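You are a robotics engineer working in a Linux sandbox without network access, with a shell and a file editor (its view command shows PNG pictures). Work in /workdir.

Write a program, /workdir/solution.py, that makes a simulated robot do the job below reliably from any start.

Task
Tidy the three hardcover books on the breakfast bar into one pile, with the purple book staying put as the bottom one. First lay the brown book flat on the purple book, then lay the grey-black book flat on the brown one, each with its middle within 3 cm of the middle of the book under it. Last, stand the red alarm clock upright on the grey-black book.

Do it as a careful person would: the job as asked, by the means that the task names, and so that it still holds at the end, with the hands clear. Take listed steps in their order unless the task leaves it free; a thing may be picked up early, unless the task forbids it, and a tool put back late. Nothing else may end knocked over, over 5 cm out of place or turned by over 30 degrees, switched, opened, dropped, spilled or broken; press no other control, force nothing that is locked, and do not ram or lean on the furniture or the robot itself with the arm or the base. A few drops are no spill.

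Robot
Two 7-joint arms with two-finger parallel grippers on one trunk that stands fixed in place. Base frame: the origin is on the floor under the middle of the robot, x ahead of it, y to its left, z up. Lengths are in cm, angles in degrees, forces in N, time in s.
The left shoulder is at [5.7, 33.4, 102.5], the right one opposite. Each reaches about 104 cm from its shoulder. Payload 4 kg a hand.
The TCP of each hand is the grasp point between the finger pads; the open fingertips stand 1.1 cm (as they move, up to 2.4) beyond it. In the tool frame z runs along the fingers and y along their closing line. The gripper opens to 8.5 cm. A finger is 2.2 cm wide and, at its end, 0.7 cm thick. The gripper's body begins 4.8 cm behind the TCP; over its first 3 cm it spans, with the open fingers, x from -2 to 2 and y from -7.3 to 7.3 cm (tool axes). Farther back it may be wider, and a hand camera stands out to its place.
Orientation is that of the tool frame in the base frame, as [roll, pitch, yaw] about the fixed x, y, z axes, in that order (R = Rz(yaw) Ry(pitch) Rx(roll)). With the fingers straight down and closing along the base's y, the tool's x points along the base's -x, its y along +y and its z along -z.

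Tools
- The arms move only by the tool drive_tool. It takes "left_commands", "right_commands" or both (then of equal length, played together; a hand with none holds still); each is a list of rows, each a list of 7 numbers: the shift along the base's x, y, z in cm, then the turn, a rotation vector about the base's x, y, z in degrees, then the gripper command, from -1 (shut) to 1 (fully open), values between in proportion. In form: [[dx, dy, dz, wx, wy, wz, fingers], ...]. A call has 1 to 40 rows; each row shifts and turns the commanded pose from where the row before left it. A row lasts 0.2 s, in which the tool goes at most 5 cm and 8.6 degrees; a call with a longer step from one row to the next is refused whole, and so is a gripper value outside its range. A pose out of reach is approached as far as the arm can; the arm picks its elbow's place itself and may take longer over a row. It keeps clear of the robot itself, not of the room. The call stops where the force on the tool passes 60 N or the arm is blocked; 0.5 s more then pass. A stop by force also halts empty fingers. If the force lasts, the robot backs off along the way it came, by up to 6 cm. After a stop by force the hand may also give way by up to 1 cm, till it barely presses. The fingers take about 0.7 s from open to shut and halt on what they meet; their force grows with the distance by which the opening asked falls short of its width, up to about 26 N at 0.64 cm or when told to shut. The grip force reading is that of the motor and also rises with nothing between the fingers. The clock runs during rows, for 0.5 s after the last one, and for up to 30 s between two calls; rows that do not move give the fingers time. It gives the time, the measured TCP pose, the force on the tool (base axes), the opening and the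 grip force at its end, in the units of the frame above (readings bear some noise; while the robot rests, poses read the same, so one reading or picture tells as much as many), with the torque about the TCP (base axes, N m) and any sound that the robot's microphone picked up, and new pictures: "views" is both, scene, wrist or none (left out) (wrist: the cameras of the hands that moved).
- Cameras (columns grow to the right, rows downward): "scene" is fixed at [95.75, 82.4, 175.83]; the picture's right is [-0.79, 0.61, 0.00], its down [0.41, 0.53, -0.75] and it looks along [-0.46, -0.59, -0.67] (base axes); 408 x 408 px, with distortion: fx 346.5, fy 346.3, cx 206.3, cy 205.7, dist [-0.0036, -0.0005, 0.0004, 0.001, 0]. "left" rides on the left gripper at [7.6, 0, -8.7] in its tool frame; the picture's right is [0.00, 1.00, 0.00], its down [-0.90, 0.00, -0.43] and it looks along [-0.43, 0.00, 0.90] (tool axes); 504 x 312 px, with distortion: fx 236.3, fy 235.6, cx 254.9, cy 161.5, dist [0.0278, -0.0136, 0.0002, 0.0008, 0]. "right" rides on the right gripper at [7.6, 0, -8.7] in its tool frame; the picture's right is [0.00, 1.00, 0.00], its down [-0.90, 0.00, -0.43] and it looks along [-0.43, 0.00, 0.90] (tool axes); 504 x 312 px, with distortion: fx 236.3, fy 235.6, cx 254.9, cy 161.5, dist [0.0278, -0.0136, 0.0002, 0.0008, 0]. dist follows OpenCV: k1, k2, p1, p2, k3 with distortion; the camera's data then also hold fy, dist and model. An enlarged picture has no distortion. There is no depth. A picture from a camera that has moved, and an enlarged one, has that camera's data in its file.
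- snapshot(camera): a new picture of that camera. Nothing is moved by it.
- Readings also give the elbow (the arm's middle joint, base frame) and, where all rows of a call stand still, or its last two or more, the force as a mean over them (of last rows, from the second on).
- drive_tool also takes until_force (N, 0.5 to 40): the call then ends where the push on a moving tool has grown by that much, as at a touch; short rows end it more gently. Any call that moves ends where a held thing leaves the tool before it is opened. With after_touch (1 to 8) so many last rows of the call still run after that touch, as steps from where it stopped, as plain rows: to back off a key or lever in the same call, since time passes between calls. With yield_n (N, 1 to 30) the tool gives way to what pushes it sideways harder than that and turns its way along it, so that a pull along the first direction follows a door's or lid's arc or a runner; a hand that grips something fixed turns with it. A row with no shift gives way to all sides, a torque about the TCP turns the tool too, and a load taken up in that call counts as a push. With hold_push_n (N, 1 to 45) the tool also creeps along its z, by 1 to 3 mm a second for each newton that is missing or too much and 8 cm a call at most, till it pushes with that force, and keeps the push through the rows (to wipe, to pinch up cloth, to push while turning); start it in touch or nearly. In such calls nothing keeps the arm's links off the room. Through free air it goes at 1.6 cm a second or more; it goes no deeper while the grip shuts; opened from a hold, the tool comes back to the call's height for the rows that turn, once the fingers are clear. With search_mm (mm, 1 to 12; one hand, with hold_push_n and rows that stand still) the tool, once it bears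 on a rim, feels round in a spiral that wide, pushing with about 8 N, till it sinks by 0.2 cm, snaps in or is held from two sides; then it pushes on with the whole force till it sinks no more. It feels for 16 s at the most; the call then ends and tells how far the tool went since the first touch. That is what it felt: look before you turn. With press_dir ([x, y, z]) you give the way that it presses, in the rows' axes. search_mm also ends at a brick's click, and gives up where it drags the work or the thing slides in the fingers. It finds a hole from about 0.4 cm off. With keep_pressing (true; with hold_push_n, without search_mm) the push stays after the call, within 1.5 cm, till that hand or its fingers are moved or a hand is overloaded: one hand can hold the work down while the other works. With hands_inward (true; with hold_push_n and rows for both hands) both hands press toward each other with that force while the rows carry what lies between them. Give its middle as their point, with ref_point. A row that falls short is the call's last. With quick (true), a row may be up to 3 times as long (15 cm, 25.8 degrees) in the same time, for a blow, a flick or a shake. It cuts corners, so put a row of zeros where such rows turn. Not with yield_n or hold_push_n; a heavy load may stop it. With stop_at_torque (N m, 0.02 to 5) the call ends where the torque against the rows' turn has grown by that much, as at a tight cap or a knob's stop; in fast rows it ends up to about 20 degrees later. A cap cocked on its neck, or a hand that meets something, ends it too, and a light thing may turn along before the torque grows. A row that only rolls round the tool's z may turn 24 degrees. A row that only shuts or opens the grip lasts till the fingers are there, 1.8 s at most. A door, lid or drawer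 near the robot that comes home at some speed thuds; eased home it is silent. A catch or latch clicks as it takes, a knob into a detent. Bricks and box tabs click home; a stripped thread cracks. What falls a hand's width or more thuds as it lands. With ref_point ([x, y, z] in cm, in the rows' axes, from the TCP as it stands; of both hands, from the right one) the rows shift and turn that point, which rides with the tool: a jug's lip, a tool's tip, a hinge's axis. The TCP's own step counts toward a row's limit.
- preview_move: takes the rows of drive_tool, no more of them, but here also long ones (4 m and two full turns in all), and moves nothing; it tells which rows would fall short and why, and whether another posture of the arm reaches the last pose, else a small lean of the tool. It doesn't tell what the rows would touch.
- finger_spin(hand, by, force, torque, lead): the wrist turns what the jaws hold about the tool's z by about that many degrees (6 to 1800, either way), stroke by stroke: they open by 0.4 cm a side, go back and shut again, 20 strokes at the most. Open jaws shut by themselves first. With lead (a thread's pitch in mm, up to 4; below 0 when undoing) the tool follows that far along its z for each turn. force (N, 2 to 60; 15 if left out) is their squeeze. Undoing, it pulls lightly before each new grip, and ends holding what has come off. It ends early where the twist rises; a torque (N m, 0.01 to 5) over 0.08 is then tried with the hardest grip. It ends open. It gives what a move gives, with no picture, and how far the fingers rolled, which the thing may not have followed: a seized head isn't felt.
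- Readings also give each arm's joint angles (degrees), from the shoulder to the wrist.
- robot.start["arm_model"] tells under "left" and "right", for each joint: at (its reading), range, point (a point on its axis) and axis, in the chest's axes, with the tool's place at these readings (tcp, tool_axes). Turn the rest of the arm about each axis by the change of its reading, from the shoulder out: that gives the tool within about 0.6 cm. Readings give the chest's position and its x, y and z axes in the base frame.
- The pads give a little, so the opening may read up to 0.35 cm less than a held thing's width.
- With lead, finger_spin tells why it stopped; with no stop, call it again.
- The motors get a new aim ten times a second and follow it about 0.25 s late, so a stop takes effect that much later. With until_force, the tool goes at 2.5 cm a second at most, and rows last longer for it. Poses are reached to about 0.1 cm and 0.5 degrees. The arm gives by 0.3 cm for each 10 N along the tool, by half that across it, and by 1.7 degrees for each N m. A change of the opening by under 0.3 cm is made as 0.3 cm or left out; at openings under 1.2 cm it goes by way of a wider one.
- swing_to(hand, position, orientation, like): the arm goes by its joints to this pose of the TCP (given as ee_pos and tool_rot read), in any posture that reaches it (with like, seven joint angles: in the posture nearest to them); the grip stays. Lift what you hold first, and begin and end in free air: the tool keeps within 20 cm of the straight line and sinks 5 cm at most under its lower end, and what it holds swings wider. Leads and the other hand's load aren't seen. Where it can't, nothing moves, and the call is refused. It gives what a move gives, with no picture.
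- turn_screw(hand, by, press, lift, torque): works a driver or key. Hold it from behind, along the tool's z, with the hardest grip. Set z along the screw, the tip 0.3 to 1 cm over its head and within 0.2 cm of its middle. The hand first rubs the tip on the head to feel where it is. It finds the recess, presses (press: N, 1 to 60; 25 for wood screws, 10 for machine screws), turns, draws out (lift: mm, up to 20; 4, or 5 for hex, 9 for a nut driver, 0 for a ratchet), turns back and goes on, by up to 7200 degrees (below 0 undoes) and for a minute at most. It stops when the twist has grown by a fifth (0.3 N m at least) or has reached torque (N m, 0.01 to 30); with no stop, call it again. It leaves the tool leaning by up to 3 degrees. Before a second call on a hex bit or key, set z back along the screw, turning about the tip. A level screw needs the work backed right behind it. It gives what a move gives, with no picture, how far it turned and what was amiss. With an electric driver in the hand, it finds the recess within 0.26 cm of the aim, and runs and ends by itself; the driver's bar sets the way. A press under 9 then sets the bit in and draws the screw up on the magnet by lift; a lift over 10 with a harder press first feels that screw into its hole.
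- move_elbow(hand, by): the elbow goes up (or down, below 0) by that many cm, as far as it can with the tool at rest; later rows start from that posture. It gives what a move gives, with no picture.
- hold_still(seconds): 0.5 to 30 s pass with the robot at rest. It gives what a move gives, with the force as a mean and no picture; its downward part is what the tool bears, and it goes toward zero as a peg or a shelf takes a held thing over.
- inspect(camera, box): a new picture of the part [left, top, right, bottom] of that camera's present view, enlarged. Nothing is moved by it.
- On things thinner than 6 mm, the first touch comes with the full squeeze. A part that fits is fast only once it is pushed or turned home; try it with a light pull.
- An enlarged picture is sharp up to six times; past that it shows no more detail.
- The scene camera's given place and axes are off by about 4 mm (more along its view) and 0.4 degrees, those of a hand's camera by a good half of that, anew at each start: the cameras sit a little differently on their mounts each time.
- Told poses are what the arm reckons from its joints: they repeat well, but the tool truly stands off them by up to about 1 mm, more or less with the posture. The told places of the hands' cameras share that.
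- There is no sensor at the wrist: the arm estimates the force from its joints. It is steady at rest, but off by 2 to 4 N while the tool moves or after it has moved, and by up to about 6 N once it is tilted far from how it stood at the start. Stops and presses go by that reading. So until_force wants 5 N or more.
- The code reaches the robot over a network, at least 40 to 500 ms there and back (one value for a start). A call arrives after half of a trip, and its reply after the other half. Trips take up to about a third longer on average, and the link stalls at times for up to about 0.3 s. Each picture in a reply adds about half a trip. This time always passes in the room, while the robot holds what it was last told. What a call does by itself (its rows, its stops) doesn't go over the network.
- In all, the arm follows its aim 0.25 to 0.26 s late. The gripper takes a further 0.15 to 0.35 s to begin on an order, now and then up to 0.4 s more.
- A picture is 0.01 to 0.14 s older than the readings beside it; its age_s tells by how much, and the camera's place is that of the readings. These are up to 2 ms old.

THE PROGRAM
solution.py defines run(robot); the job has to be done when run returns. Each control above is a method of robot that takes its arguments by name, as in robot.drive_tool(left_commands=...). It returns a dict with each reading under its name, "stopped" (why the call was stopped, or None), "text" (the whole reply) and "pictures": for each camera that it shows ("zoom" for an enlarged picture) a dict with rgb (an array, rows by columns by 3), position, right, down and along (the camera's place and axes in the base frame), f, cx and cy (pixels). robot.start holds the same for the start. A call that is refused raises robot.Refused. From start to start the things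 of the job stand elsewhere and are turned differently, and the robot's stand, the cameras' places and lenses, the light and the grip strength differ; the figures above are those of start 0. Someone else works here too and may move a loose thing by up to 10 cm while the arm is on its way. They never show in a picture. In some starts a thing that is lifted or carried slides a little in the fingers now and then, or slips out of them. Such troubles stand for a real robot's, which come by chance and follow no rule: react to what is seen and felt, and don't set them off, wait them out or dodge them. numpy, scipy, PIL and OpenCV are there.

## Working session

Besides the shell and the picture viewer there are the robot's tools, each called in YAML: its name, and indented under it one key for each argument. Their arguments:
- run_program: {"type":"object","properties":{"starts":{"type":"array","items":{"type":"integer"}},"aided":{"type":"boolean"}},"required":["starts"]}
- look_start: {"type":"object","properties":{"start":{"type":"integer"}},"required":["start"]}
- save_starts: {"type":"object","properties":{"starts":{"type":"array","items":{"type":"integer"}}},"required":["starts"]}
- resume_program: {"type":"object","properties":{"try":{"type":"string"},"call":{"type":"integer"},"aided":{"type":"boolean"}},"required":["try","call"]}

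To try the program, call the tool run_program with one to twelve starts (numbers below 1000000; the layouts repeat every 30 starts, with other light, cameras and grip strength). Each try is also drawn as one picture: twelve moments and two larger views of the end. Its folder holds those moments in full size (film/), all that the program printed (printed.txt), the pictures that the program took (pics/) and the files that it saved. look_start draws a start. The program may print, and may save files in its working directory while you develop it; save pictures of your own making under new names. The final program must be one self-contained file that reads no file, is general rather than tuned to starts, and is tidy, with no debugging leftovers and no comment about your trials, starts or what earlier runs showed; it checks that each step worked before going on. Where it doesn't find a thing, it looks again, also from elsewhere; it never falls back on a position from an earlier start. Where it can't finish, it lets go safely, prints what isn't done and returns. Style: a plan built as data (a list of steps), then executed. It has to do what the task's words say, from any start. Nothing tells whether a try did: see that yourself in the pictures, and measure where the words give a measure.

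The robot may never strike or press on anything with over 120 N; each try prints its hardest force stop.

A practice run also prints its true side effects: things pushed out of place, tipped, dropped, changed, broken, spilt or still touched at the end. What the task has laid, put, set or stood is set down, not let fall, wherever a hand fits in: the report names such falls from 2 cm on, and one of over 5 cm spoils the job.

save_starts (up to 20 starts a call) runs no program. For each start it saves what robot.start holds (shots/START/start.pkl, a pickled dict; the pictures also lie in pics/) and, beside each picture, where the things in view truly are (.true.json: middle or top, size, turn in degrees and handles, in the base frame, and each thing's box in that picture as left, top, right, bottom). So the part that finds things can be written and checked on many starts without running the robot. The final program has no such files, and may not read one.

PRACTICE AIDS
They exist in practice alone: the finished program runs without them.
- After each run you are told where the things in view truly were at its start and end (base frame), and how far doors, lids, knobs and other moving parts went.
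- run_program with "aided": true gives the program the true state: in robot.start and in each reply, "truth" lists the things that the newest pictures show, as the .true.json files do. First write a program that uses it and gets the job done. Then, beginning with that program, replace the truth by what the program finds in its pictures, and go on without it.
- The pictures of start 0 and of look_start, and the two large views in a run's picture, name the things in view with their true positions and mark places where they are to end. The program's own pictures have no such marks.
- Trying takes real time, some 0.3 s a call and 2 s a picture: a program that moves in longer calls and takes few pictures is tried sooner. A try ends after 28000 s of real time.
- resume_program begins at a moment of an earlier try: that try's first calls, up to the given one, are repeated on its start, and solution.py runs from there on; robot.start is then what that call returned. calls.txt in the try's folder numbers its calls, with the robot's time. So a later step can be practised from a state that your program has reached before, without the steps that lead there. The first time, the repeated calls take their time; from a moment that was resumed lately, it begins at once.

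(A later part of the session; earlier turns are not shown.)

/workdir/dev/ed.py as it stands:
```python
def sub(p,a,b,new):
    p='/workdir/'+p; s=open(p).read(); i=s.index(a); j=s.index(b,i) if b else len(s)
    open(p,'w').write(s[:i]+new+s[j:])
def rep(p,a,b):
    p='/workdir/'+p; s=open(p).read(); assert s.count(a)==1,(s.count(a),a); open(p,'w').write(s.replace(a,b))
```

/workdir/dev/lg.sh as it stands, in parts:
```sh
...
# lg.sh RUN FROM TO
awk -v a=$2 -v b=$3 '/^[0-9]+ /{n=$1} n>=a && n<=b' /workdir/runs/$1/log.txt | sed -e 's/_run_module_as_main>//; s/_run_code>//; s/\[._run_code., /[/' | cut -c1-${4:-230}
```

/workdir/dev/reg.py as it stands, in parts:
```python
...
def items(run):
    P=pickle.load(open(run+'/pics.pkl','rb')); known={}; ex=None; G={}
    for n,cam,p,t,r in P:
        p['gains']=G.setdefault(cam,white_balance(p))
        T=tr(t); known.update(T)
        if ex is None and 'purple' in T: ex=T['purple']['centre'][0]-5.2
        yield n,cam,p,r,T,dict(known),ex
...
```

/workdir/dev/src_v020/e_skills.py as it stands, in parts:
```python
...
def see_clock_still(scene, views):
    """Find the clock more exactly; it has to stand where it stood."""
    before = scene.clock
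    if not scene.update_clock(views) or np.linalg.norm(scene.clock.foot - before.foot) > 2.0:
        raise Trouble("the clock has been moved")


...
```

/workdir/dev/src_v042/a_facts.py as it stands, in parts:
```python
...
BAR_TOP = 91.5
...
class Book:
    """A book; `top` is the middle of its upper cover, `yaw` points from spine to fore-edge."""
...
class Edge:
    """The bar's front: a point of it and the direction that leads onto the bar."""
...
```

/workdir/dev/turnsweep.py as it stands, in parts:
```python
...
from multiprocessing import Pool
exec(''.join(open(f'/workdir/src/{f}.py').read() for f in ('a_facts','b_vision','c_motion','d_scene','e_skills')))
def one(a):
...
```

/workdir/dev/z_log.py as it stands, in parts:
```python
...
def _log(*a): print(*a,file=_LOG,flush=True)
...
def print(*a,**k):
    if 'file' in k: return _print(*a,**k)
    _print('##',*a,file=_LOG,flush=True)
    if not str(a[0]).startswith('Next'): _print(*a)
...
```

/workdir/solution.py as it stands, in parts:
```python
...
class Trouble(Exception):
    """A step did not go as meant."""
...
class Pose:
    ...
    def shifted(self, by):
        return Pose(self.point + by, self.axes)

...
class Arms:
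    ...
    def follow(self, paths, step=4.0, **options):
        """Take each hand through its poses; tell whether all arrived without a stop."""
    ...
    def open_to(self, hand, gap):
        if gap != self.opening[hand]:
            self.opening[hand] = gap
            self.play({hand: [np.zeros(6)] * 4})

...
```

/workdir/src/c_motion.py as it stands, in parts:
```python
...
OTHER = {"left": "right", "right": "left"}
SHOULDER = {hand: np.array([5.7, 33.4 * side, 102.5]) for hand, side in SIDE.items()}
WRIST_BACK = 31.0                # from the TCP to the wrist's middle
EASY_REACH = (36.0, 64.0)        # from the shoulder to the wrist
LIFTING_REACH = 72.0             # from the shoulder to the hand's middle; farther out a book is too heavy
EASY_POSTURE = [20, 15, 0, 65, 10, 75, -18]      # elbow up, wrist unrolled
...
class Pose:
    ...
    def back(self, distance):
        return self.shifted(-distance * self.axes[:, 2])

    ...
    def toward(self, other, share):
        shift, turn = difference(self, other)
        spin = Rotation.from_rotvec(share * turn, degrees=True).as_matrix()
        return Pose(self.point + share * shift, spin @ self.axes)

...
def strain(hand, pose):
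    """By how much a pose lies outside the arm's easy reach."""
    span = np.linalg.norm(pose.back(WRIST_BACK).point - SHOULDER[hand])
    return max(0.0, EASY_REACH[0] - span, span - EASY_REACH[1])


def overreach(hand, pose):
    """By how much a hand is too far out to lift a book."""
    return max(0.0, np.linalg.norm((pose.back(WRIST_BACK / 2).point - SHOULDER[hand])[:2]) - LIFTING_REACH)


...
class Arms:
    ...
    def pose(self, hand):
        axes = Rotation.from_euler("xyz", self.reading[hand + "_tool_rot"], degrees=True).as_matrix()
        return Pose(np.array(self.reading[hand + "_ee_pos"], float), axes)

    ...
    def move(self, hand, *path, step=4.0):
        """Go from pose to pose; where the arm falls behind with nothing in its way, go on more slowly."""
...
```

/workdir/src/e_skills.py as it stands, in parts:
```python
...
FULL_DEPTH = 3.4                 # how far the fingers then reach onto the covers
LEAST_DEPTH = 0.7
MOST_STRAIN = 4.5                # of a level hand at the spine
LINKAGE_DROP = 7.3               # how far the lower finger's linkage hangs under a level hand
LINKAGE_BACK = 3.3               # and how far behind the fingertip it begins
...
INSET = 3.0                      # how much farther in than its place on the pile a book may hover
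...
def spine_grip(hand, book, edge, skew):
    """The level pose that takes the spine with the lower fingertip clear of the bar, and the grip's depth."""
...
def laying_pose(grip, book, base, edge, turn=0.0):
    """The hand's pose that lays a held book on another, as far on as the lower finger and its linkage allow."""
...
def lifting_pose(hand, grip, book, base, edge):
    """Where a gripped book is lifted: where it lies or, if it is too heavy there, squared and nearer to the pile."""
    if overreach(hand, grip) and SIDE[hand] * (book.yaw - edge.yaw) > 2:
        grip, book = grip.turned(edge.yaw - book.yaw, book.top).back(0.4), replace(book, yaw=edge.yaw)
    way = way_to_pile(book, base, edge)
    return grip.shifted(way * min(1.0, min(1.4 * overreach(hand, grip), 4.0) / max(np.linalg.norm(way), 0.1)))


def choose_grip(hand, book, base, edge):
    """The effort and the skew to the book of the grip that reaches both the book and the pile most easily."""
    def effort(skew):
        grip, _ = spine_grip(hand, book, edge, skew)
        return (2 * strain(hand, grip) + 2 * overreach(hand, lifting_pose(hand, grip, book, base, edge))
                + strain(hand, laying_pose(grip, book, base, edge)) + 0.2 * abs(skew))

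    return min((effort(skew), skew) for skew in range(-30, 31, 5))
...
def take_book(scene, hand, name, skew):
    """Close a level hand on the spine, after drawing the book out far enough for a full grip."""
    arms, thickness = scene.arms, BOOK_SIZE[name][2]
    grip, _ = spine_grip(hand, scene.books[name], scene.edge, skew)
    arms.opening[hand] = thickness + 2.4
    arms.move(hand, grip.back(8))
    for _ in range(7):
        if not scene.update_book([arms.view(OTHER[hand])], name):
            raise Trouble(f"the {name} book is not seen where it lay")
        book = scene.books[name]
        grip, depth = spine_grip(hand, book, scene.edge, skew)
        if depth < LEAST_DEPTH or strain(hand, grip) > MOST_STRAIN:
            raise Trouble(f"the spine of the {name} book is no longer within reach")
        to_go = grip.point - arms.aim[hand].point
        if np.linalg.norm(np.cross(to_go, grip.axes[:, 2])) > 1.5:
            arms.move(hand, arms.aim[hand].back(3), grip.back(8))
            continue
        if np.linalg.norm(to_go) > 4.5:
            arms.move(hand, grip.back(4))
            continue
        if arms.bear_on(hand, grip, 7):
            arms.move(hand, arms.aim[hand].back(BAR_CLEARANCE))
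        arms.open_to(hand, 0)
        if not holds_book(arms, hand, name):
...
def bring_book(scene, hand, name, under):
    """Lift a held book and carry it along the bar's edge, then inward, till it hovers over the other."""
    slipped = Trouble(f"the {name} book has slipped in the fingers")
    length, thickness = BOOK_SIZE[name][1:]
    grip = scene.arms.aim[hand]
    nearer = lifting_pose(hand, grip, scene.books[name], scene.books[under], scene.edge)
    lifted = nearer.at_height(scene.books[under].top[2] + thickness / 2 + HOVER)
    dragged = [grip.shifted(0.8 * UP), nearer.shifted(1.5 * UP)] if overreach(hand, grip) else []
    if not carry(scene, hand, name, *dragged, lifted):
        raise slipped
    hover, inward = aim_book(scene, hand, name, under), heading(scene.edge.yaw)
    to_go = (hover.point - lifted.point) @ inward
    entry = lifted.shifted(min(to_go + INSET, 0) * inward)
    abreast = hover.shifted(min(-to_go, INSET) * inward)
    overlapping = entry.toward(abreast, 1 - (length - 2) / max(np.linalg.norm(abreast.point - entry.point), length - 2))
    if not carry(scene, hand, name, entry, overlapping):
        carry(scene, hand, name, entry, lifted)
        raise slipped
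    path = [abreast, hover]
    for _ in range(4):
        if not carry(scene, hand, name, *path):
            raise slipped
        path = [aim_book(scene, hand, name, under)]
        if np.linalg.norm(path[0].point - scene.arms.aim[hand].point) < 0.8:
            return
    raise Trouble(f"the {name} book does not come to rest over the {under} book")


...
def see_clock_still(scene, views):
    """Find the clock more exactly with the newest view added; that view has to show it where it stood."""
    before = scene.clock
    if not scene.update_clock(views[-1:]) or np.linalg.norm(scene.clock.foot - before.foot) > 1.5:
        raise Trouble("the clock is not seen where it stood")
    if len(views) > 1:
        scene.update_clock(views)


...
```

View /tmp/m.png

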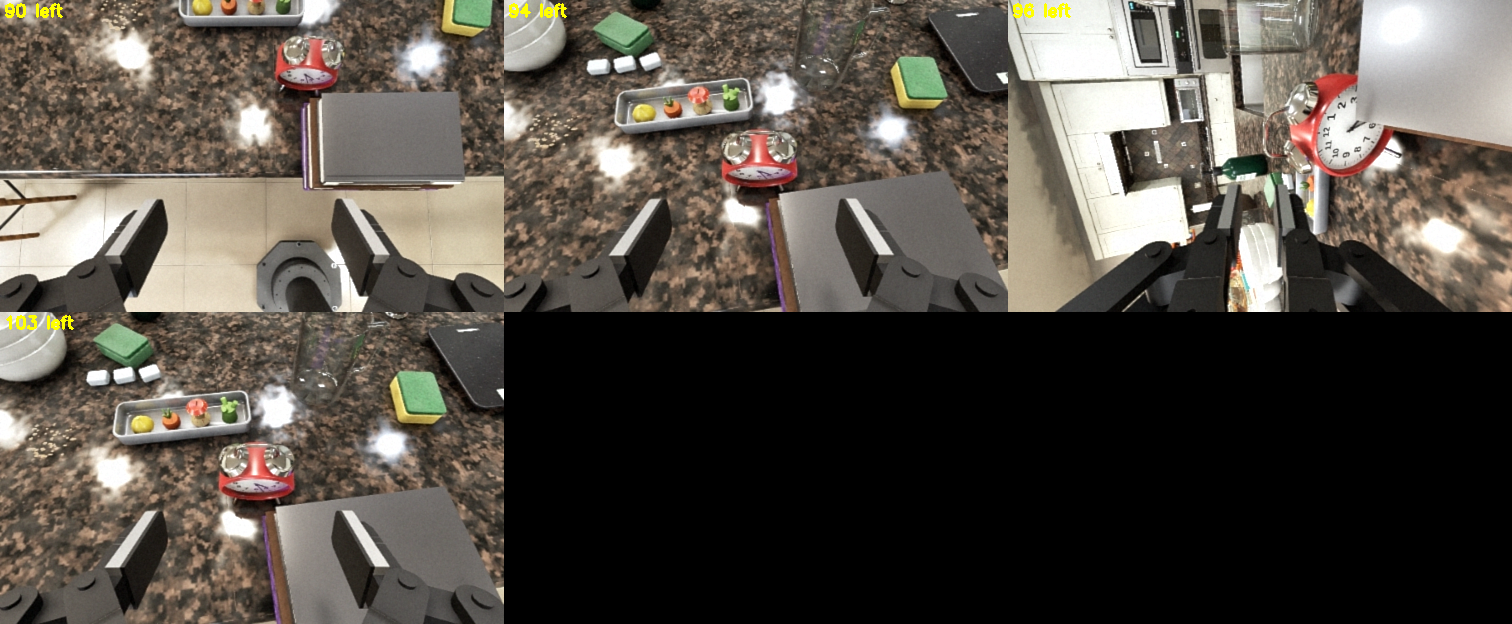

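```bash
cd /workdir; cat > dev/hookerr.py <<'E'
import re,glob,numpy as np,sys
rows=[];sh=[]
for f in sorted(sum((glob.glob('/workdir/runs/'+a+'/log.txt') for a in sys.argv[1:]),[])):
    L=open(f).read().split('\n'); last=None; prev=None
    for i,l in enumerate(L):
        m=re.match(r'\s+clock True \[(.*?)\] \[(.*?)\] err \(array\(\[(.*?)\]\), (-?\d+)',l)
        if m:
            p=np.array(m[1].split(),float); e=np.array(m[3].split(','),float); mt=float(m[2].split()[1])
            if prev is not None and re.search(r"snap.*(hook_clock', 'view|turn_clock', 'view)",L[i-1]) and 'unhook' not in L[i-1]: sh.append((round(float(np.linalg.norm(p-prev)),2),f.split('/')[-2],L[i-1].split()[0],mt))
            prev=p; last=(e,mt,int(m[4]))
        m=re.search(r'hook_clock>take_handle>move (\w+).* r=\[(.*?)\]',l)
        if m and last:
            az=float(m[2].split(',')[2])+(90 if m[1]=='left' else -90); a=np.radians(az)
            rows.append((f.split('/')[-2],round(last[0][0]*np.cos(a)+last[0][1]*np.sin(a),2),round(-last[0][0]*np.sin(a)+last[0][1]*np.cos(a),2),last[1],last[2]))
A=np.array([r[1:4] for r in rows]); print(len(A),'along',np.percentile(A[:,0],[0,5,50,95,100]),'across',np.percentile(A[:,1],[0,5,50,95,100]),'match',np.percentile(A[:,2],[0,5,50,100]))
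for r in sorted(rows,key=lambda r:-np.hypot(r[1],r[2]))[:8]: print(*r)
print(len(sh),np.percentile([s[0] for s in sh],[50,90,99])); print(sorted(sh)[::-1][:14])
E
python dev/hookerr.py '03[5-7]_*' '042_*' '044_*'
```

```text
53 along [-0.78  -0.718 -0.33   0.762  1.   ] across [-0.36  -0.348  0.06   0.33   0.39 ] match [0.43  0.546 0.85  0.89 ]
035_start124 1.0 0.25 0.53 2
036_start138 0.84 0.24 0.55 1
044_start172 0.86 0.02 0.43 1
044_start58 -0.78 0.17 0.86 -3
042_start56 -0.71 0.22 0.87 -3
037_start130 -0.73 0.12 0.86 -1
036_start130 -0.73 0.11 0.86 -1
035_start120 -0.71 0.15 0.87 1
203 [0.27   0.658  1.0598]
[(1.75, '044_start172', '96', 0.51), (1.14, '036_start128', '112', 0.75), (1.06, '044_start177', '96', 0.69), (1.05, '044_start172', '105', 0.51), (1.01, '044_start175', '120', 0.58), (0.94, '042_start56', '115', 0.8), (0.92, '044_start176', '115', 0.81), (0.92, '035_start124', '96', 0.6), (0.9, '036_start134', '96', 0.72), (0.89, '035_start123', '96', 0.77), (0.87, '036_start138', '98', 0.66), (0.86, '044_start172', '94', 0.46), (0.83, '036_start131', '118', 0.51), (0.82, '035_start123', '98', 0.91)]
```

```bash
cd /workdir; for s in 58 178; do grep -B6 -A3 "False" runs/044_start$s/log.txt | sed -e 's/ q=\[[^]]*\]//' | cut -c1-190; echo; done; grep -c "meet the other" runs/0{35,36,42,44}_*/log.txt | grep -v ":0"; grep -h -B1 "meet the\|out of reach" runs/0{35,36,44}_*/log.txt | grep -v "^--" | sed -e 's/ F=\[[^]]*\]//; s/out of reach, approached as far as the arm can//' | cut -c1-190 | head -60
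```

```text
99 t=160.2 stand_clock>hook_clock>move right n=1 p=[75.19, -0.72, 107.99] r=[108.0, -0.1, 158.0] F=[1.0, -1.9, 1.0] gap=1.84 
100 t=161.6 hook_clock>take_handle>move right n=4 p=[76.42, 2.36, 106.94] r=[108.0, -0.1, 158.1] F=[1.4, -1.0, 1.1] gap=1.84 
101 t=163.3 hook_clock>take_handle>open_to right n=4 p=[76.35, 2.41, 107.06] r=[107.9, 0.0, 158.1] F=[0.6, -1.7, 2.8] gap=0.4 
102 t=165.5 stand_clock>move right n=8 p=[76.4, 2.41, 117.91] r=[108.1, 0.0, 158.1] F=[1.0, -0.8, -0.4] gap=0.4 
103 t=168.4 stand_clock>move right n=12 p=[60.58, -3.62, 117.99] r=[107.8, 0.0, 159.8] F=[1.5, -1.8, -0.8] gap=0.4 
104 snap left ['stand_clock', 'view'] TRUTH clock=[60.5, -2.1, 110.1] yaw173.0 tilt5 z[101.9, 118.3]
      book grey-black False [ 60.7   -2.67 101.  ] 0.1 err [-0.2  -0.07  0.  ]
105 t=170.6 set_down>bear_on>feel right n=9 p=[60.62, -3.57, 116.72] r=[107.7, -0.1, 159.9] F=[1.8, -0.4, -0.6] gap=0.4 STOP  the force on the tool changed by as much as 
106 t=171.8 set_down>bear_on>feel right n=3 p=[60.58, -3.59, 116.72] r=[107.7, 0.0, 159.8] F=[2.4, -0.3, 1.1] gap=0.4 STOP  the force on the tool changed by as much as 
107 t=172.6 stand_clock>set_down>bear_on right n=1 p=[60.57, -3.59, 116.72] r=[107.7, 0.0, 159.8] F=[2.6, -0.3, 0.7] gap=0.4 

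99 t=210.4 stand_clock>hook_clock>move right n=1 p=[75.35, -0.51, 108.06] r=[108.0, -0.4, 157.4] F=[-1.4, -3.9, 0.1] gap=1.79 
100 t=212.1 hook_clock>take_handle>move right n=4 p=[76.59, 2.65, 106.99] r=[108.0, -0.4, 157.5] F=[-1.9, -4.7, -1.4] gap=1.79 
101 t=214.4 hook_clock>take_handle>open_to right n=4 p=[76.56, 2.67, 107.12] r=[107.9, -0.2, 157.4] F=[-1.5, -3.6, 0.6] gap=0.36 
102 t=217.0 stand_clock>move right n=8 p=[76.58, 2.58, 117.91] r=[108.1, -0.3, 157.5] F=[-1.1, -3.1, -4.7] gap=0.36 
103 t=220.3 stand_clock>move right n=12 p=[61.0, -3.04, 117.9] r=[107.9, -0.1, 155.5] F=[-0.1, -1.1, -3.8] gap=0.36 
104 snap left ['stand_clock', 'view'] TRUTH clock=[60.7, -2.3, 110.0] yaw168.0 tilt5 z[101.9, 118.1]
      book grey-black False [ 61.37  -2.05 101.  ] -0.2 err [-0.03  0.35  0.  ]
105 t=223.4 set_down>bear_on>feel right n=9 p=[61.01, -3.03, 116.65] r=[107.9, -0.1, 155.0] F=[-1.0, -1.7, -0.9] gap=0.36 STOP  the force on the tool changed by as much as 
106 t=225.1 set_down>bear_on>feel right n=3 p=[61.01, -2.99, 116.64] r=[107.9, -0.1, 155.0] F=[-1.0, -3.4, 0.8] gap=0.36 STOP  the force on the tool changed by as much as 
107 t=226.3 stand_clock>set_down>bear_on right n=1 p=[60.97, -3.09, 116.64] r=[107.8, -0.1, 155.0] F=[-0.7, -3.9, -0.4] gap=0.36 

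runs/042_start58/log.txt:1
runs/044_start58/log.txt:1
53 t=92.4 lay_book>take_book>move left n=15 p=[45.16, -30.67, 93.45] r=[-90.4, -0.8, -94.7] gap=5.64 q=[81, 71, -2, 65, 100, 82, -47] 
      >> left hand : row 15 (row 15: the arm would meet the other arm; short by 0.5 cm and 1.0 degrees)
```

```bash
cd /workdir; cat > /tmp/t.py <<'E'
import re,glob,numpy as np
from scipy.spatial.transform import Rotation as R
out=[]
for f in sorted(glob.glob('/workdir/runs/0[234]*/log.txt')):
    L=open(f).read().split('\n'); best=None
    for i,l in enumerate(L):
        m=re.search(r'(\S+) (left|right) n=\d+ p=\[(.*?)\] r=\[(.*?)\]',l)
        if not m: continue
        p=np.array(m[3].split(','),float); A=R.from_euler('xyz',np.array(m[4].split(','),float),degrees=True).as_matrix()
        w=p-31*A[:,2]; s=np.array([5.7,-33.4 if m[2]=='left' else 33.4,102.5])
        d=np.linalg.norm((w-s)[:2]); meet=i+1<len(L) and 'meet' in L[i+1]
        if d<12.5 or meet: out.append((round(d,1),f.split('/')[-2],l.split()[0],m[1],m[2],w.round(1),meet and L[i+1][-75:]))
for o in sorted(out,key=lambda o:o[0])[:45]: print(*o)
print([ (o[0],o[1],o[3]) for o in out if o[-1]])
E
python /tmp/t.py
```

```text
9.9 029_start64 53 lay_book>take_book>move left [ 14.3 -28.5  93.1] False
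9.9 042_start58 76 lay_book>take_book>move left [ 14.2 -28.3  93.5] (row 15: the arm would meet the other arm; short by 0.5 cm and 1.0 degrees)
10.0 034_start94 13 lay_book>take_book>move right [14.2 28.2 93.2] False
10.0 042_start58 13 lay_book>take_book>move right [14.3 28.3 93.1] False
10.1 020_start4 47 lay_book>take_book>move left [ 14.2 -28.   93.1] False
10.1 034_start95 53 lay_book>take_book>move left [ 15.  -29.4  93.2] False
10.1 042_start58 36 lay_book>take_book>move right [14.3 28.2 93.4] False
10.1 044_start178 53 lay_book>take_book>move left [ 14.4 -28.2  93.2] False
10.1 044_start58 53 lay_book>take_book>move left [ 14.3 -28.1  93.7] (row 15: the arm would meet the other arm; short by 0.5 cm and 1.0 degrees)
10.2 020_start5 82 lay_book>take_book>move left [ 14.8 -28.9  93. ] False
10.2 034_start94 74 lay_book>take_book>move left [ 14.6 -28.3  93.1] False
10.2 035_start124 53 lay_book>take_book>move left [ 14.5 -28.3  92.9] False
10.2 044_start58 13 lay_book>take_book>move right [14.4 28.  93.3] False
10.3 023_start34 52 lay_book>take_book>move left [ 14.9 -28.7  93. ] False
10.3 023_start35 52 lay_book>take_book>move left [ 14.9 -28.8  93.3] False
10.3 029_start64 13 lay_book>take_book>move right [14.5 28.  93.4] False
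10.4 035_start124 13 lay_book>take_book>move right [14.6 28.  93.2] False
10.4 037_start132 95 lay_book>take_book>move left [ 14.6 -28.   93. ] False
10.4 042_start58 19 stand_back right [14.6 27.9 93.3] False
10.5 029_start65 53 lay_book>take_book>move left [ 15.2 -28.7  93.1] False
10.5 034_start104 74 lay_book>take_book>move left [ 14.3 -27.4  92.9] False
10.5 034_start94 17 stand_back right [14.6 27.8 93.2] False
10.5 035_start125 53 lay_book>take_book>move left [ 15.3 -29.1  93.1] False
10.5 044_start175 77 lay_book>take_book>move left [ 14.5 -27.7  93.1] False
10.6 027_start37 53 lay_book>take_book>move left [ 14.4 -27.2  93. ] False
10.7 027_start37 75 lay_book>take_book>move left [ 14.3 -27.   92.9] False
10.7 027_start42 34 lay_book>take_book>move right [14.2 26.9 93.4] False
10.7 033_start74 53 lay_book>take_book>move left [ 14.4 -27.1  93.2] False
10.7 034_start102 69 stand_back left [ 14.5 -27.2  93. ] False
10.7 034_start102 75 lay_book>take_book>move left [ 14.2 -26.9  93. ] False
10.8 020_start5 31 lay_book>take_book>move right [14.5 27.2 93.1] False
10.8 034_start102 53 lay_book>take_book>move left [ 14.3 -26.9  93. ] False
10.9 023_start14 94 lay_book>take_book>move left [ 14.3 -26.7  93.1] False
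11.0 023_start14 34 lay_book>take_book>move right [14.4 26.6 93.3] False
11.0 023_start14 55 lay_book>take_book>move right [14.4 26.7 93. ] False
11.0 027_start37 88 lay_book>take_book>move left [ 14.4 -26.7  93.2] False
11.0 027_start42 74 lay_book>take_book>move left [ 14.7 -27.   92.9] False
11.0 036_start132 53 lay_book>take_book>move left [ 14.8 -27.3  93.1] False
11.0 036_start134 53 lay_book>take_book>move left [ 14.7 -26.9  92.9] False
11.0 044_start170 53 lay_book>take_book>move left [ 14.4 -26.7  93. ] False
11.1 020_start5 45 _run_module_as_main>_run_code>stand_back right [14.9 27.1 93.2] False
11.1 027_start37 69 stand_back left [ 14.7 -27.   93. ] False
11.1 028_start44 53 lay_book>take_book>move left [ 14.7 -26.8  92.9] False
11.1 029_start67 96 lay_book>take_book>move left [ 14.7 -26.9  93.2] False
11.1 033_start97 53 lay_book>take_book>move left [ 14.7 -26.8  93.2] False
[(np.float64(9.9), '042_start58', 'lay_book>take_book>move'), (np.float64(10.1), '044_start58', 'lay_book>take_book>move')]
```

```bash
cd /workdir; cat > /tmp/sk.py <<'E'
import sys
exec(''.join(open(f'/workdir/src/{f}.py').read() for f in ('a_facts','b_vision','c_motion','d_scene','e_skills')))
for px in (61.5,66.5,71.5):
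  for py in (-2.4,2.6,7.6):
    edge=Edge(np.array([px-5.3,0,BAR_TOP]),0.0)
    P=Book('purple',np.array([px,py,94.4])); B=Book('brown',np.array([px+.3,py+26.9,94.9])); B2=Book('brown',np.array([px,py,97.8])); G=Book('grey-black',np.array([px-.5,py-29.6,94.7]))
    o=[]
    for h,b,u in(('right',B,P),('right',replace(B,yaw=10),P),('left',G,B2)):
        e,s=choose_grip(h,b,u,edge); g,_=spine_grip(h,b,edge,s)
        o.append(f"e={e:.1f} skew={s} d={np.linalg.norm((g.back(39).point-SHOULDER[OTHER[h]])[:2]):.1f}")
    print(px,py,' | '.join(o))
E
python /tmp/sk.py; python - <<'E'
exec(open('/workdir/dev/ed.py').read())
rep('src/c_motion.py','''    """By how much a pose lies outside the arm's easy reach."""
    span = np.linalg.norm(pose.back(WRIST_BACK).point - SHOULDER[hand])
    return max(0.0, EASY_REACH[0] - span, span - EASY_REACH[1])
''','''    """By how much a pose lies outside the arm's easy reach, or crowds the other arm."""
    wrist = pose.back(WRIST_BACK).point
    span, berth = np.linalg.norm(wrist - SHOULDER[hand]), np.linalg.norm((wrist - SHOULDER[OTHER[hand]])[:2])
    return max(0.0, EASY_REACH[0] - span, span - EASY_REACH[1], SHOULDER_BERTH - berth)
''')
rep('src/c_motion.py','''LIFTING_REACH = 72.0 ''','''SHOULDER_BERTH = 11.5            # from the wrist to the plumb line of the other shoulder
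LIFTING_REACH = 72.0 ''')
rep('src/e_skills.py','''        return (2 * strain(hand, grip) + 2 * overreach(hand, lifting_pose(hand, grip, book, base, edge))
                + strain(hand, laying_pose(grip, book, base, edge)) + 0.2 * abs(skew))
''','''        return (2 * max(strain(hand, grip), strain(hand, grip.back(STANDOFF)))
                + 2 * overreach(hand, lifting_pose(hand, grip, book, base, edge))
                + strain(hand, laying_pose(grip, book, base, edge)) + 0.2 * abs(skew))
''')
rep('src/e_skills.py','''LEAST_DEPTH = 0.7
''','''LEAST_DEPTH = 0.7
STANDOFF = 8.0                   # from where a level hand goes straight for its grip
''')
rep('src/e_skills.py','''    arms.move(hand, grip.back(8))
''','''    arms.move(hand, grip.back(STANDOFF))
''')
rep('src/e_skills.py','''arms.aim[hand].back(3), grip.back(8))''','''arms.aim[hand].back(3), grip.back(STANDOFF))''')
rep('src/e_skills.py','''before.foot) > 1.5:''','''before.foot) > 2.0:''')
E
echo; python /tmp/sk.py
```

```text
61.5 -2.4 e=1.0 skew=-5 d=10.3 | e=1.0 skew=-5 d=16.2 | e=3.9 skew=-5 d=10.1
61.5 2.6 e=1.0 skew=5 d=11.5 | e=0.0 skew=0 d=15.2 | e=1.9 skew=0 d=10.8
61.5 7.6 e=3.0 skew=15 d=13.6 | e=0.1 skew=0 d=11.6 | e=3.3 skew=10 d=10.1
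66.5 -2.4 e=0.0 skew=0 d=16.4 | e=0.0 skew=0 d=22.3 | e=2.7 skew=-10 d=16.5
66.5 2.6 e=2.0 skew=10 d=17.9 | e=0.0 skew=0 d=18.7 | e=1.8 skew=0 d=15.2
66.5 7.6 e=3.5 skew=15 d=17.6 | e=1.0 skew=5 d=18.3 | e=2.3 skew=5 d=15.9
71.5 -2.4 e=0.9 skew=0 d=20.8 | e=0.0 skew=0 d=25.7 | e=3.0 skew=-15 d=23.1
71.5 2.6 e=2.0 skew=10 d=22.1 | e=0.0 skew=0 d=22.7 | e=1.4 skew=-5 d=21.3
71.5 7.6 e=5.3 skew=25 d=27.4 | e=3.1 skew=15 d=28.1 | e=0.4 skew=0 d=21.9

61.5 -2.4 e=1.4 skew=0 d=12.5 | e=1.0 skew=-5 d=16.2 | e=3.9 skew=-5 d=10.1
61.5 2.6 e=1.0 skew=5 d=11.5 | e=0.0 skew=0 d=15.2 | e=3.2 skew=0 d=10.8
61.5 7.6 e=3.0 skew=15 d=13.6 | e=0.1 skew=0 d=11.6 | e=4.8 skew=5 d=11.8
66.5 -2.4 e=0.0 skew=0 d=16.4 | e=0.0 skew=0 d=22.3 | e=2.7 skew=-10 d=16.5
66.5 2.6 e=2.0 skew=10 d=17.9 | e=0.0 skew=0 d=18.7 | e=1.8 skew=0 d=15.2
66.5 7.6 e=3.5 skew=15 d=17.6 | e=1.0 skew=5 d=18.3 | e=2.3 skew=5 d=15.9
71.5 -2.4 e=0.9 skew=0 d=20.8 | e=0.0 skew=0 d=25.7 | e=3.0 skew=-15 d=23.1
71.5 2.6 e=2.0 skew=10 d=22.1 | e=0.0 skew=0 d=22.7 | e=1.4 skew=-5 d=21.3
71.5 7.6 e=5.3 skew=25 d=27.4 | e=3.1 skew=15 d=28.1 | e=0.4 skew=0 d=21.9
```

```bash
cd /workdir; python - <<'E'
exec(open('/workdir/dev/ed.py').read())
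rep('src/e_skills.py','''        return (2 * max(strain(hand, grip), strain(hand, grip.back(STANDOFF)))
''','''        return (2 * strain(hand, grip) + 2 * strain(hand, grip.back(STANDOFF))
''')
E
python /tmp/sk.py
```

```text
61.5 -2.4 e=1.4 skew=0 d=12.5 | e=1.0 skew=-5 d=16.2 | e=4.4 skew=-10 d=12.5
61.5 2.6 e=1.0 skew=5 d=11.5 | e=0.0 skew=0 d=15.2 | e=3.2 skew=0 d=10.8
61.5 7.6 e=3.0 skew=15 d=13.6 | e=0.1 skew=0 d=11.6 | e=4.8 skew=5 d=11.8
66.5 -2.4 e=0.0 skew=0 d=16.4 | e=0.0 skew=0 d=22.3 | e=2.7 skew=-10 d=16.5
66.5 2.6 e=2.0 skew=10 d=17.9 | e=0.0 skew=0 d=18.7 | e=1.8 skew=0 d=15.2
66.5 7.6 e=3.5 skew=15 d=17.6 | e=1.0 skew=5 d=18.3 | e=2.3 skew=5 d=15.9
71.5 -2.4 e=0.9 skew=0 d=20.8 | e=0.0 skew=0 d=25.7 | e=3.0 skew=-15 d=23.1
71.5 2.6 e=2.0 skew=10 d=22.1 | e=0.0 skew=0 d=22.7 | e=1.4 skew=-5 d=21.3
71.5 7.6 e=5.3 skew=25 d=27.4 | e=3.1 skew=15 d=28.1 | e=0.4 skew=0 d=21.9
```

```bash
cd /workdir; cat > dev/x7.py <<'E'


_carry = carry
_state = {}
def carry(scene, hand, name, *path):
    if 'v' not in _state:
        _state['v'] = int(abs(scene.arms.robot.start['left_ee_pos'][0]) * 100) % 4
    which, lap = [("brown", 4.5), ("brown", 8), ("grey-black", 4), ("grey-black", 7)][_state['v']]
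    arms = scene.arms
    if name == which and len(path) == 2 and 'done' not in _state and abs(path[0].point[1] - path[1].point[1]) > 2 and path[0].point[2] > 97:
        _state['done'] = 1
        _log("#### DROP", which, lap)
        _print("DROP", which, lap)
        sgn = np.sign(path[1].point[1] - path[0].point[1])
        arms.move(hand, path[0], path[1].shifted([0, sgn * (lap - 2), 0]), step=1.5)
        arms.open_to(hand, 5.5)
        arms.follow({hand: [arms.aim[hand].back(4)]}, 2.0)
        raise Trouble("dropped")
    return _carry(scene, hand, name, *path)
E
cat src/*.py dev/z_log.py dev/x7.py > solution.py
```

```text
(no output)
```

run_program:
  starts: [181,182,183,184,185,186]
  aided: true

```text
start 181: the program ran to its end; ended at 161 s after 107 calls; force stops 0; side effects: book on the floor; book was dropped, not set down; picture: runs/045_start181/film.png
truly, at the start (base frame, cm): book middle [66.8, 29.5, 93.2], turned -46.0 degrees; book middle [66.5, 2.6, 93.0], turned 0.0 degrees; book middle [66.0, -27.0, 93.1], turned 0.0 degrees; alarm clock middle [85.5, 11.0, 99.1], turned 89.0 degrees
truly, at the end (base frame, cm): book middle [66.5, 2.7, 96.1], turned 0.0 degrees; book middle [66.5, 2.6, 93.0], turned 0.0 degrees; book middle [45.9, -20.3, 1.6], turned 33.0 degrees; alarm clock middle [85.5, 11.0, 99.1], turned 89.0 degrees
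truly, parts that move: kitchen scale tare button slides from 0 (shut) to 2 (open) mm: -0 at the start, -0 to -0 on the way, -0 at the end
DROP grey-black 7
Trouble: dropped
Trouble: not to be seen: grey-black book
Trouble: not to be seen: grey-black book
Trouble: not to be seen: grey-black book
Trouble: not to be seen: grey-black book
Not done: lay the grey-black book on the brown book
Not done: centre the grey-black book on the brown book
Not done: stand the alarm clock on the grey-black book

start 182: the program ran to its end; ended at 98 s after 67 calls; force stops 0; side effects: book on the floor; book was dropped, not set down; picture: runs/045_start182/film.png
truly, at the start (base frame, cm): book middle [66.8, 29.5, 93.2], turned -46.0 degrees; book middle [66.5, 2.6, 93.0], turned 0.0 degrees; book middle [66.0, -27.0, 93.1], turned 0.0 degrees; alarm clock middle [84.2, -4.7, 99.1], turned 5.0 degrees
truly, at the end (base frame, cm): book middle [43.5, 14.8, 1.7], turned 101.0 degrees; book middle [66.5, 2.6, 93.0], turned 0.0 degrees; book middle [66.0, -27.0, 93.1], turned 0.0 degrees; alarm clock middle [84.2, -4.7, 99.1], turned 5.0 degrees
DROP brown 8
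Trouble: dropped
Trouble: not to be seen: brown book
Trouble: not to be seen: brown book
Trouble: not to be seen: brown book
Trouble: not to be seen: brown book
Not done: lay the brown book on the purple book
Not done: centre the brown book on the purple book
Not done: lay the grey-black book on the brown book
Not done: centre the grey-black book on the brown book
Not done: turn the alarm clock's handle toward a hand
Not done: stand the alarm clock on the grey-black book

start 183: the program ran to its end; ended at 159 s after 109 calls; force stops 0; side effects: book on the floor; book was dropped, not set down; picture: runs/045_start183/film.png
truly, at the start (base frame, cm): book middle [66.8, 34.5, 93.2], turned -46.0 degrees; book middle [66.5, 7.6, 93.0], turned 0.0 degrees; book middle [66.0, -22.0, 93.1], turned 0.0 degrees; alarm clock middle [84.2, 12.9, 99.1], turned 61.0 degrees
truly, at the end (base frame, cm): book middle [66.3, 7.6, 96.1], turned 0.0 degrees; book middle [66.5, 7.6, 93.0], turned 0.0 degrees; book middle [52.5, -10.5, 1.6], turned -10.0 degrees; alarm clock middle [84.2, 12.9, 99.1], turned 61.0 degrees
truly, parts that move: kitchen scale tare button slides from 0 (shut) to 2 (open) mm: -0 at the start, -0 to -0 on the way, -0 at the end
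DROP grey-black 4
Trouble: dropped
Trouble: not to be seen: grey-black book
Trouble: not to be seen: grey-black book
Trouble: not to be seen: grey-black book
Trouble: not to be seen: grey-black book
Not done: lay the grey-black book on the brown book
Not done: centre the grey-black book on the brown book
Not done: stand the alarm clock on the grey-black book

start 184: the program ran to its end; ended at 167 s after 107 calls; force stops 0; side effects: book on the floor; book was dropped, not set down; picture: runs/045_start184/film.png
truly, at the start (base frame, cm): book middle [61.8, 24.5, 93.2], turned -46.0 degrees; book middle [61.5, -2.4, 93.0], turned 0.0 degrees; book middle [61.0, -32.0, 93.1], turned 0.0 degrees; alarm clock middle [76.4, 6.3, 99.1], turned -126.0 degrees
truly, at the end (base frame, cm): book middle [61.5, -2.1, 96.1], turned -1.0 degrees; book middle [61.5, -2.4, 93.0], turned -1.0 degrees; book middle [46.2, -20.3, 1.6], turned 32.0 degrees; alarm clock middle [76.4, 6.3, 99.1], turned -126.0 degrees
truly, parts that move: kitchen scale tare button slides from 0 (shut) to 2 (open) mm: -0 at the start, -0 to -0 on the way, -0 at the end
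DROP grey-black 4
Trouble: dropped
Trouble: not to be seen: grey-black book
Trouble: not to be seen: grey-black book
Trouble: not to be seen: grey-black book
Trouble: not to be seen: grey-black book
Not done: lay the grey-black book on the brown book
Not done: centre the grey-black book on the brown book
Not done: stand the alarm clock on the grey-black book

start 185: the program ran to its end; ended at 505 s after 297 calls; force stops 0; side effects: book doesn't lie flat; picture: runs/045_start185/film.png
truly, at the start (base frame, cm): book middle [61.8, 34.5, 93.2], turned -46.0 degrees; book middle [61.5, 7.6, 93.0], turned 0.0 degrees; book middle [61.0, -22.0, 93.1], turned 0.0 degrees; alarm clock middle [75.9, -10.4, 99.1], turned 165.0 degrees
truly, at the end (base frame, cm): book middle [61.5, 8.2, 96.1], turned 7.0 degrees; book middle [61.5, 7.6, 93.0], turned 7.0 degrees; book middle [60.5, -13.0, 94.6], turned 90.0 degrees; alarm clock middle [75.9, -10.4, 99.1], turned 165.0 degrees
truly, parts that move: kitchen scale tare button slides from 0 (shut) to 2 (open) mm: -0 at the start, -0 to -0 on the way, -0 at the end
Trouble: the spine of the brown book is no longer within reach
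DROP grey-black 7
Trouble: dropped
Trouble: the fingers missed the grey-black book
Trouble: the fingers missed the grey-black book
Trouble: the fingers missed the grey-black book
Trouble: the fingers missed the grey-black book
Trouble: the fingers missed the grey-black book
Trouble: the fingers missed the grey-black book
Trouble: the fingers missed the grey-black book
Not done: lay the grey-black book on the brown book
Not done: centre the grey-black book on the brown book
Not done: stand the alarm clock on the grey-black book

start 186: the program ran to its end; ended at 121 s after 82 calls; force stops 0; side effects: book on the floor; book was dropped, not set down; picture: runs/045_start186/film.png
truly, at the start (base frame, cm): book middle [66.8, 34.5, 93.2], turned -46.0 degrees; book middle [66.5, 7.6, 93.0], turned 0.0 degrees; book middle [66.0, -22.0, 93.1], turned 0.0 degrees; alarm clock middle [81.6, 20.0, 99.1], turned 158.0 degrees
truly, at the end (base frame, cm): book middle [30.9, 24.1, 1.7], turned 68.0 degrees; book middle [66.5, 7.6, 93.0], turned 0.0 degrees; book middle [66.0, -22.0, 93.1], turned 0.0 degrees; alarm clock middle [81.6, 20.0, 99.1], turned 158.0 degrees
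Trouble: the brown book has slipped in the fingers
DROP brown 4.5
Trouble: dropped
Trouble: not to be seen: brown book
Trouble: not to be seen: brown book
Trouble: not to be seen: brown book
Not done: lay the brown book on the purple book
Not done: centre the brown book on the purple book
Not done: lay the grey-black book on the brown book
Not done: centre the grey-black book on the brown book
Not done: turn the alarm clock's handle toward a hand
Not done: stand the alarm clock on the grey-black book
```

```bash
cd /workdir; python - <<'E'
exec(open('/workdir/dev/ed.py').read())
sub('src/e_skills.py','''    to_go = (hover.point - lifted.point) @ inward
''','''    path = [abreast, hover]
''','''    abreast = hover.shifted(min((lifted.point - hover.point) @ inward, INSET) * inward)
    distance = np.linalg.norm(abreast.point - lifted.point)
    overlapping = lifted.toward(abreast, max(0.0, 1 - (length - 2) / distance))
    if not carry(scene, hand, name, overlapping):
        carry(scene, hand, name, lifted)
        raise slipped
''')
E
sed -n '/^def bring_book/,/^def lay_book/p' src/e_skills.py; sh dev/build.sh; python - <<'E'
import glob,re
d={}
for f in glob.glob('/workdir/runs/0[34]*/log.txt'):
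    s=int(f.split('start')[1].split('/')[0]); m=re.search(r'purple=\[(.*?), (.*?),',open(f).read())
    if m and not f.split('/')[-2].startswith(('037','039','040','041','043')): d[s%30]=(m[1],m[2])
print(sorted(d.items()))
E
```

```text
def bring_book(scene, hand, name, under):
    """Lift a held book and carry it along the bar's edge, then inward, till it hovers over the other."""
    slipped = Trouble(f"the {name} book has slipped in the fingers")
    length, thickness = BOOK_SIZE[name][1:]
    grip = scene.arms.aim[hand]
    nearer = lifting_pose(hand, grip, scene.books[name], scene.books[under], scene.edge)
    lifted = nearer.at_height(scene.books[under].top[2] + thickness / 2 + HOVER)
    dragged = [grip.shifted(0.8 * UP), nearer.shifted(1.5 * UP)] if overreach(hand, grip) else []
    if not carry(scene, hand, name, *dragged, lifted):
        raise slipped
    hover, inward = aim_book(scene, hand, name, under), heading(scene.edge.yaw)
    abreast = hover.shifted(min((lifted.point - hover.point) @ inward, INSET) * inward)
    distance = np.linalg.norm(abreast.point - lifted.point)
    overlapping = lifted.toward(abreast, max(0.0, 1 - (length - 2) / distance))
    if not carry(scene, hand, name, overlapping):
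        carry(scene, hand, name, lifted)
        raise slipped
    path = [abreast, hover]
    for _ in range(4):
        if not carry(scene, hand, name, *path):
            raise slipped
        path = [aim_book(scene, hand, name, under)]
        if np.linalg.norm(path[0].point - scene.arms.aim[hand].point) < 0.8:
            return
    raise Trouble(f"the {name} book does not come to rest over the {under} book")


def lay_book(scene, name, under):
1324 solution.py
[(0, ('71.5', '7.6')), (1, ('66.5', '2.6')), (2, ('66.5', '2.6')), (3, ('66.5', '7.6')), (4, ('61.5', '-2.4')), (5, ('61.5', '7.6')), (6, ('66.5', '7.6')), (7, ('61.5', '2.5')), (8, ('71.5', '-2.4')), (9, ('71.5', '7.6')), (10, ('66.5', '2.6')), (11, ('66.5', '-2.4')), (12, ('61.5', '2.6')), (13, ('66.5', '7.6')), (14, ('61.5', '2.6')), (15, ('66.5', '2.6')), (16, ('71.5', '-2.4')), (17, ('66.5', '-2.4')), (18, ('66.5', '7.6')), (19, ('71.5', '7.6')), (20, ('61.5', '2.6')), (21, ('71.5', '-2.4')), (22, ('61.5', '2.6')), (23, ('71.5', '2.6')), (24, ('66.5', '2.6')), (25, ('61.5', '2.6')), (26, ('71.5', '2.6')), (27, ('66.5', '2.6')), (28, ('61.5', '-2.4')), (29, ('66.5', '-2.4'))]
```

```bash
cd /workdir; python - <<'E'
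exec(open('/workdir/dev/ed.py').read())
rep('src/e_skills.py','''"""Lift a held book and carry it along the bar's edge, then inward, till it hovers over the other."""''','''"""Lift a held book and carry it, with its middle kept over the bar, till it hovers over the other."""''')
E
sh dev/build.sh
```

```text
1324 solution.py
```

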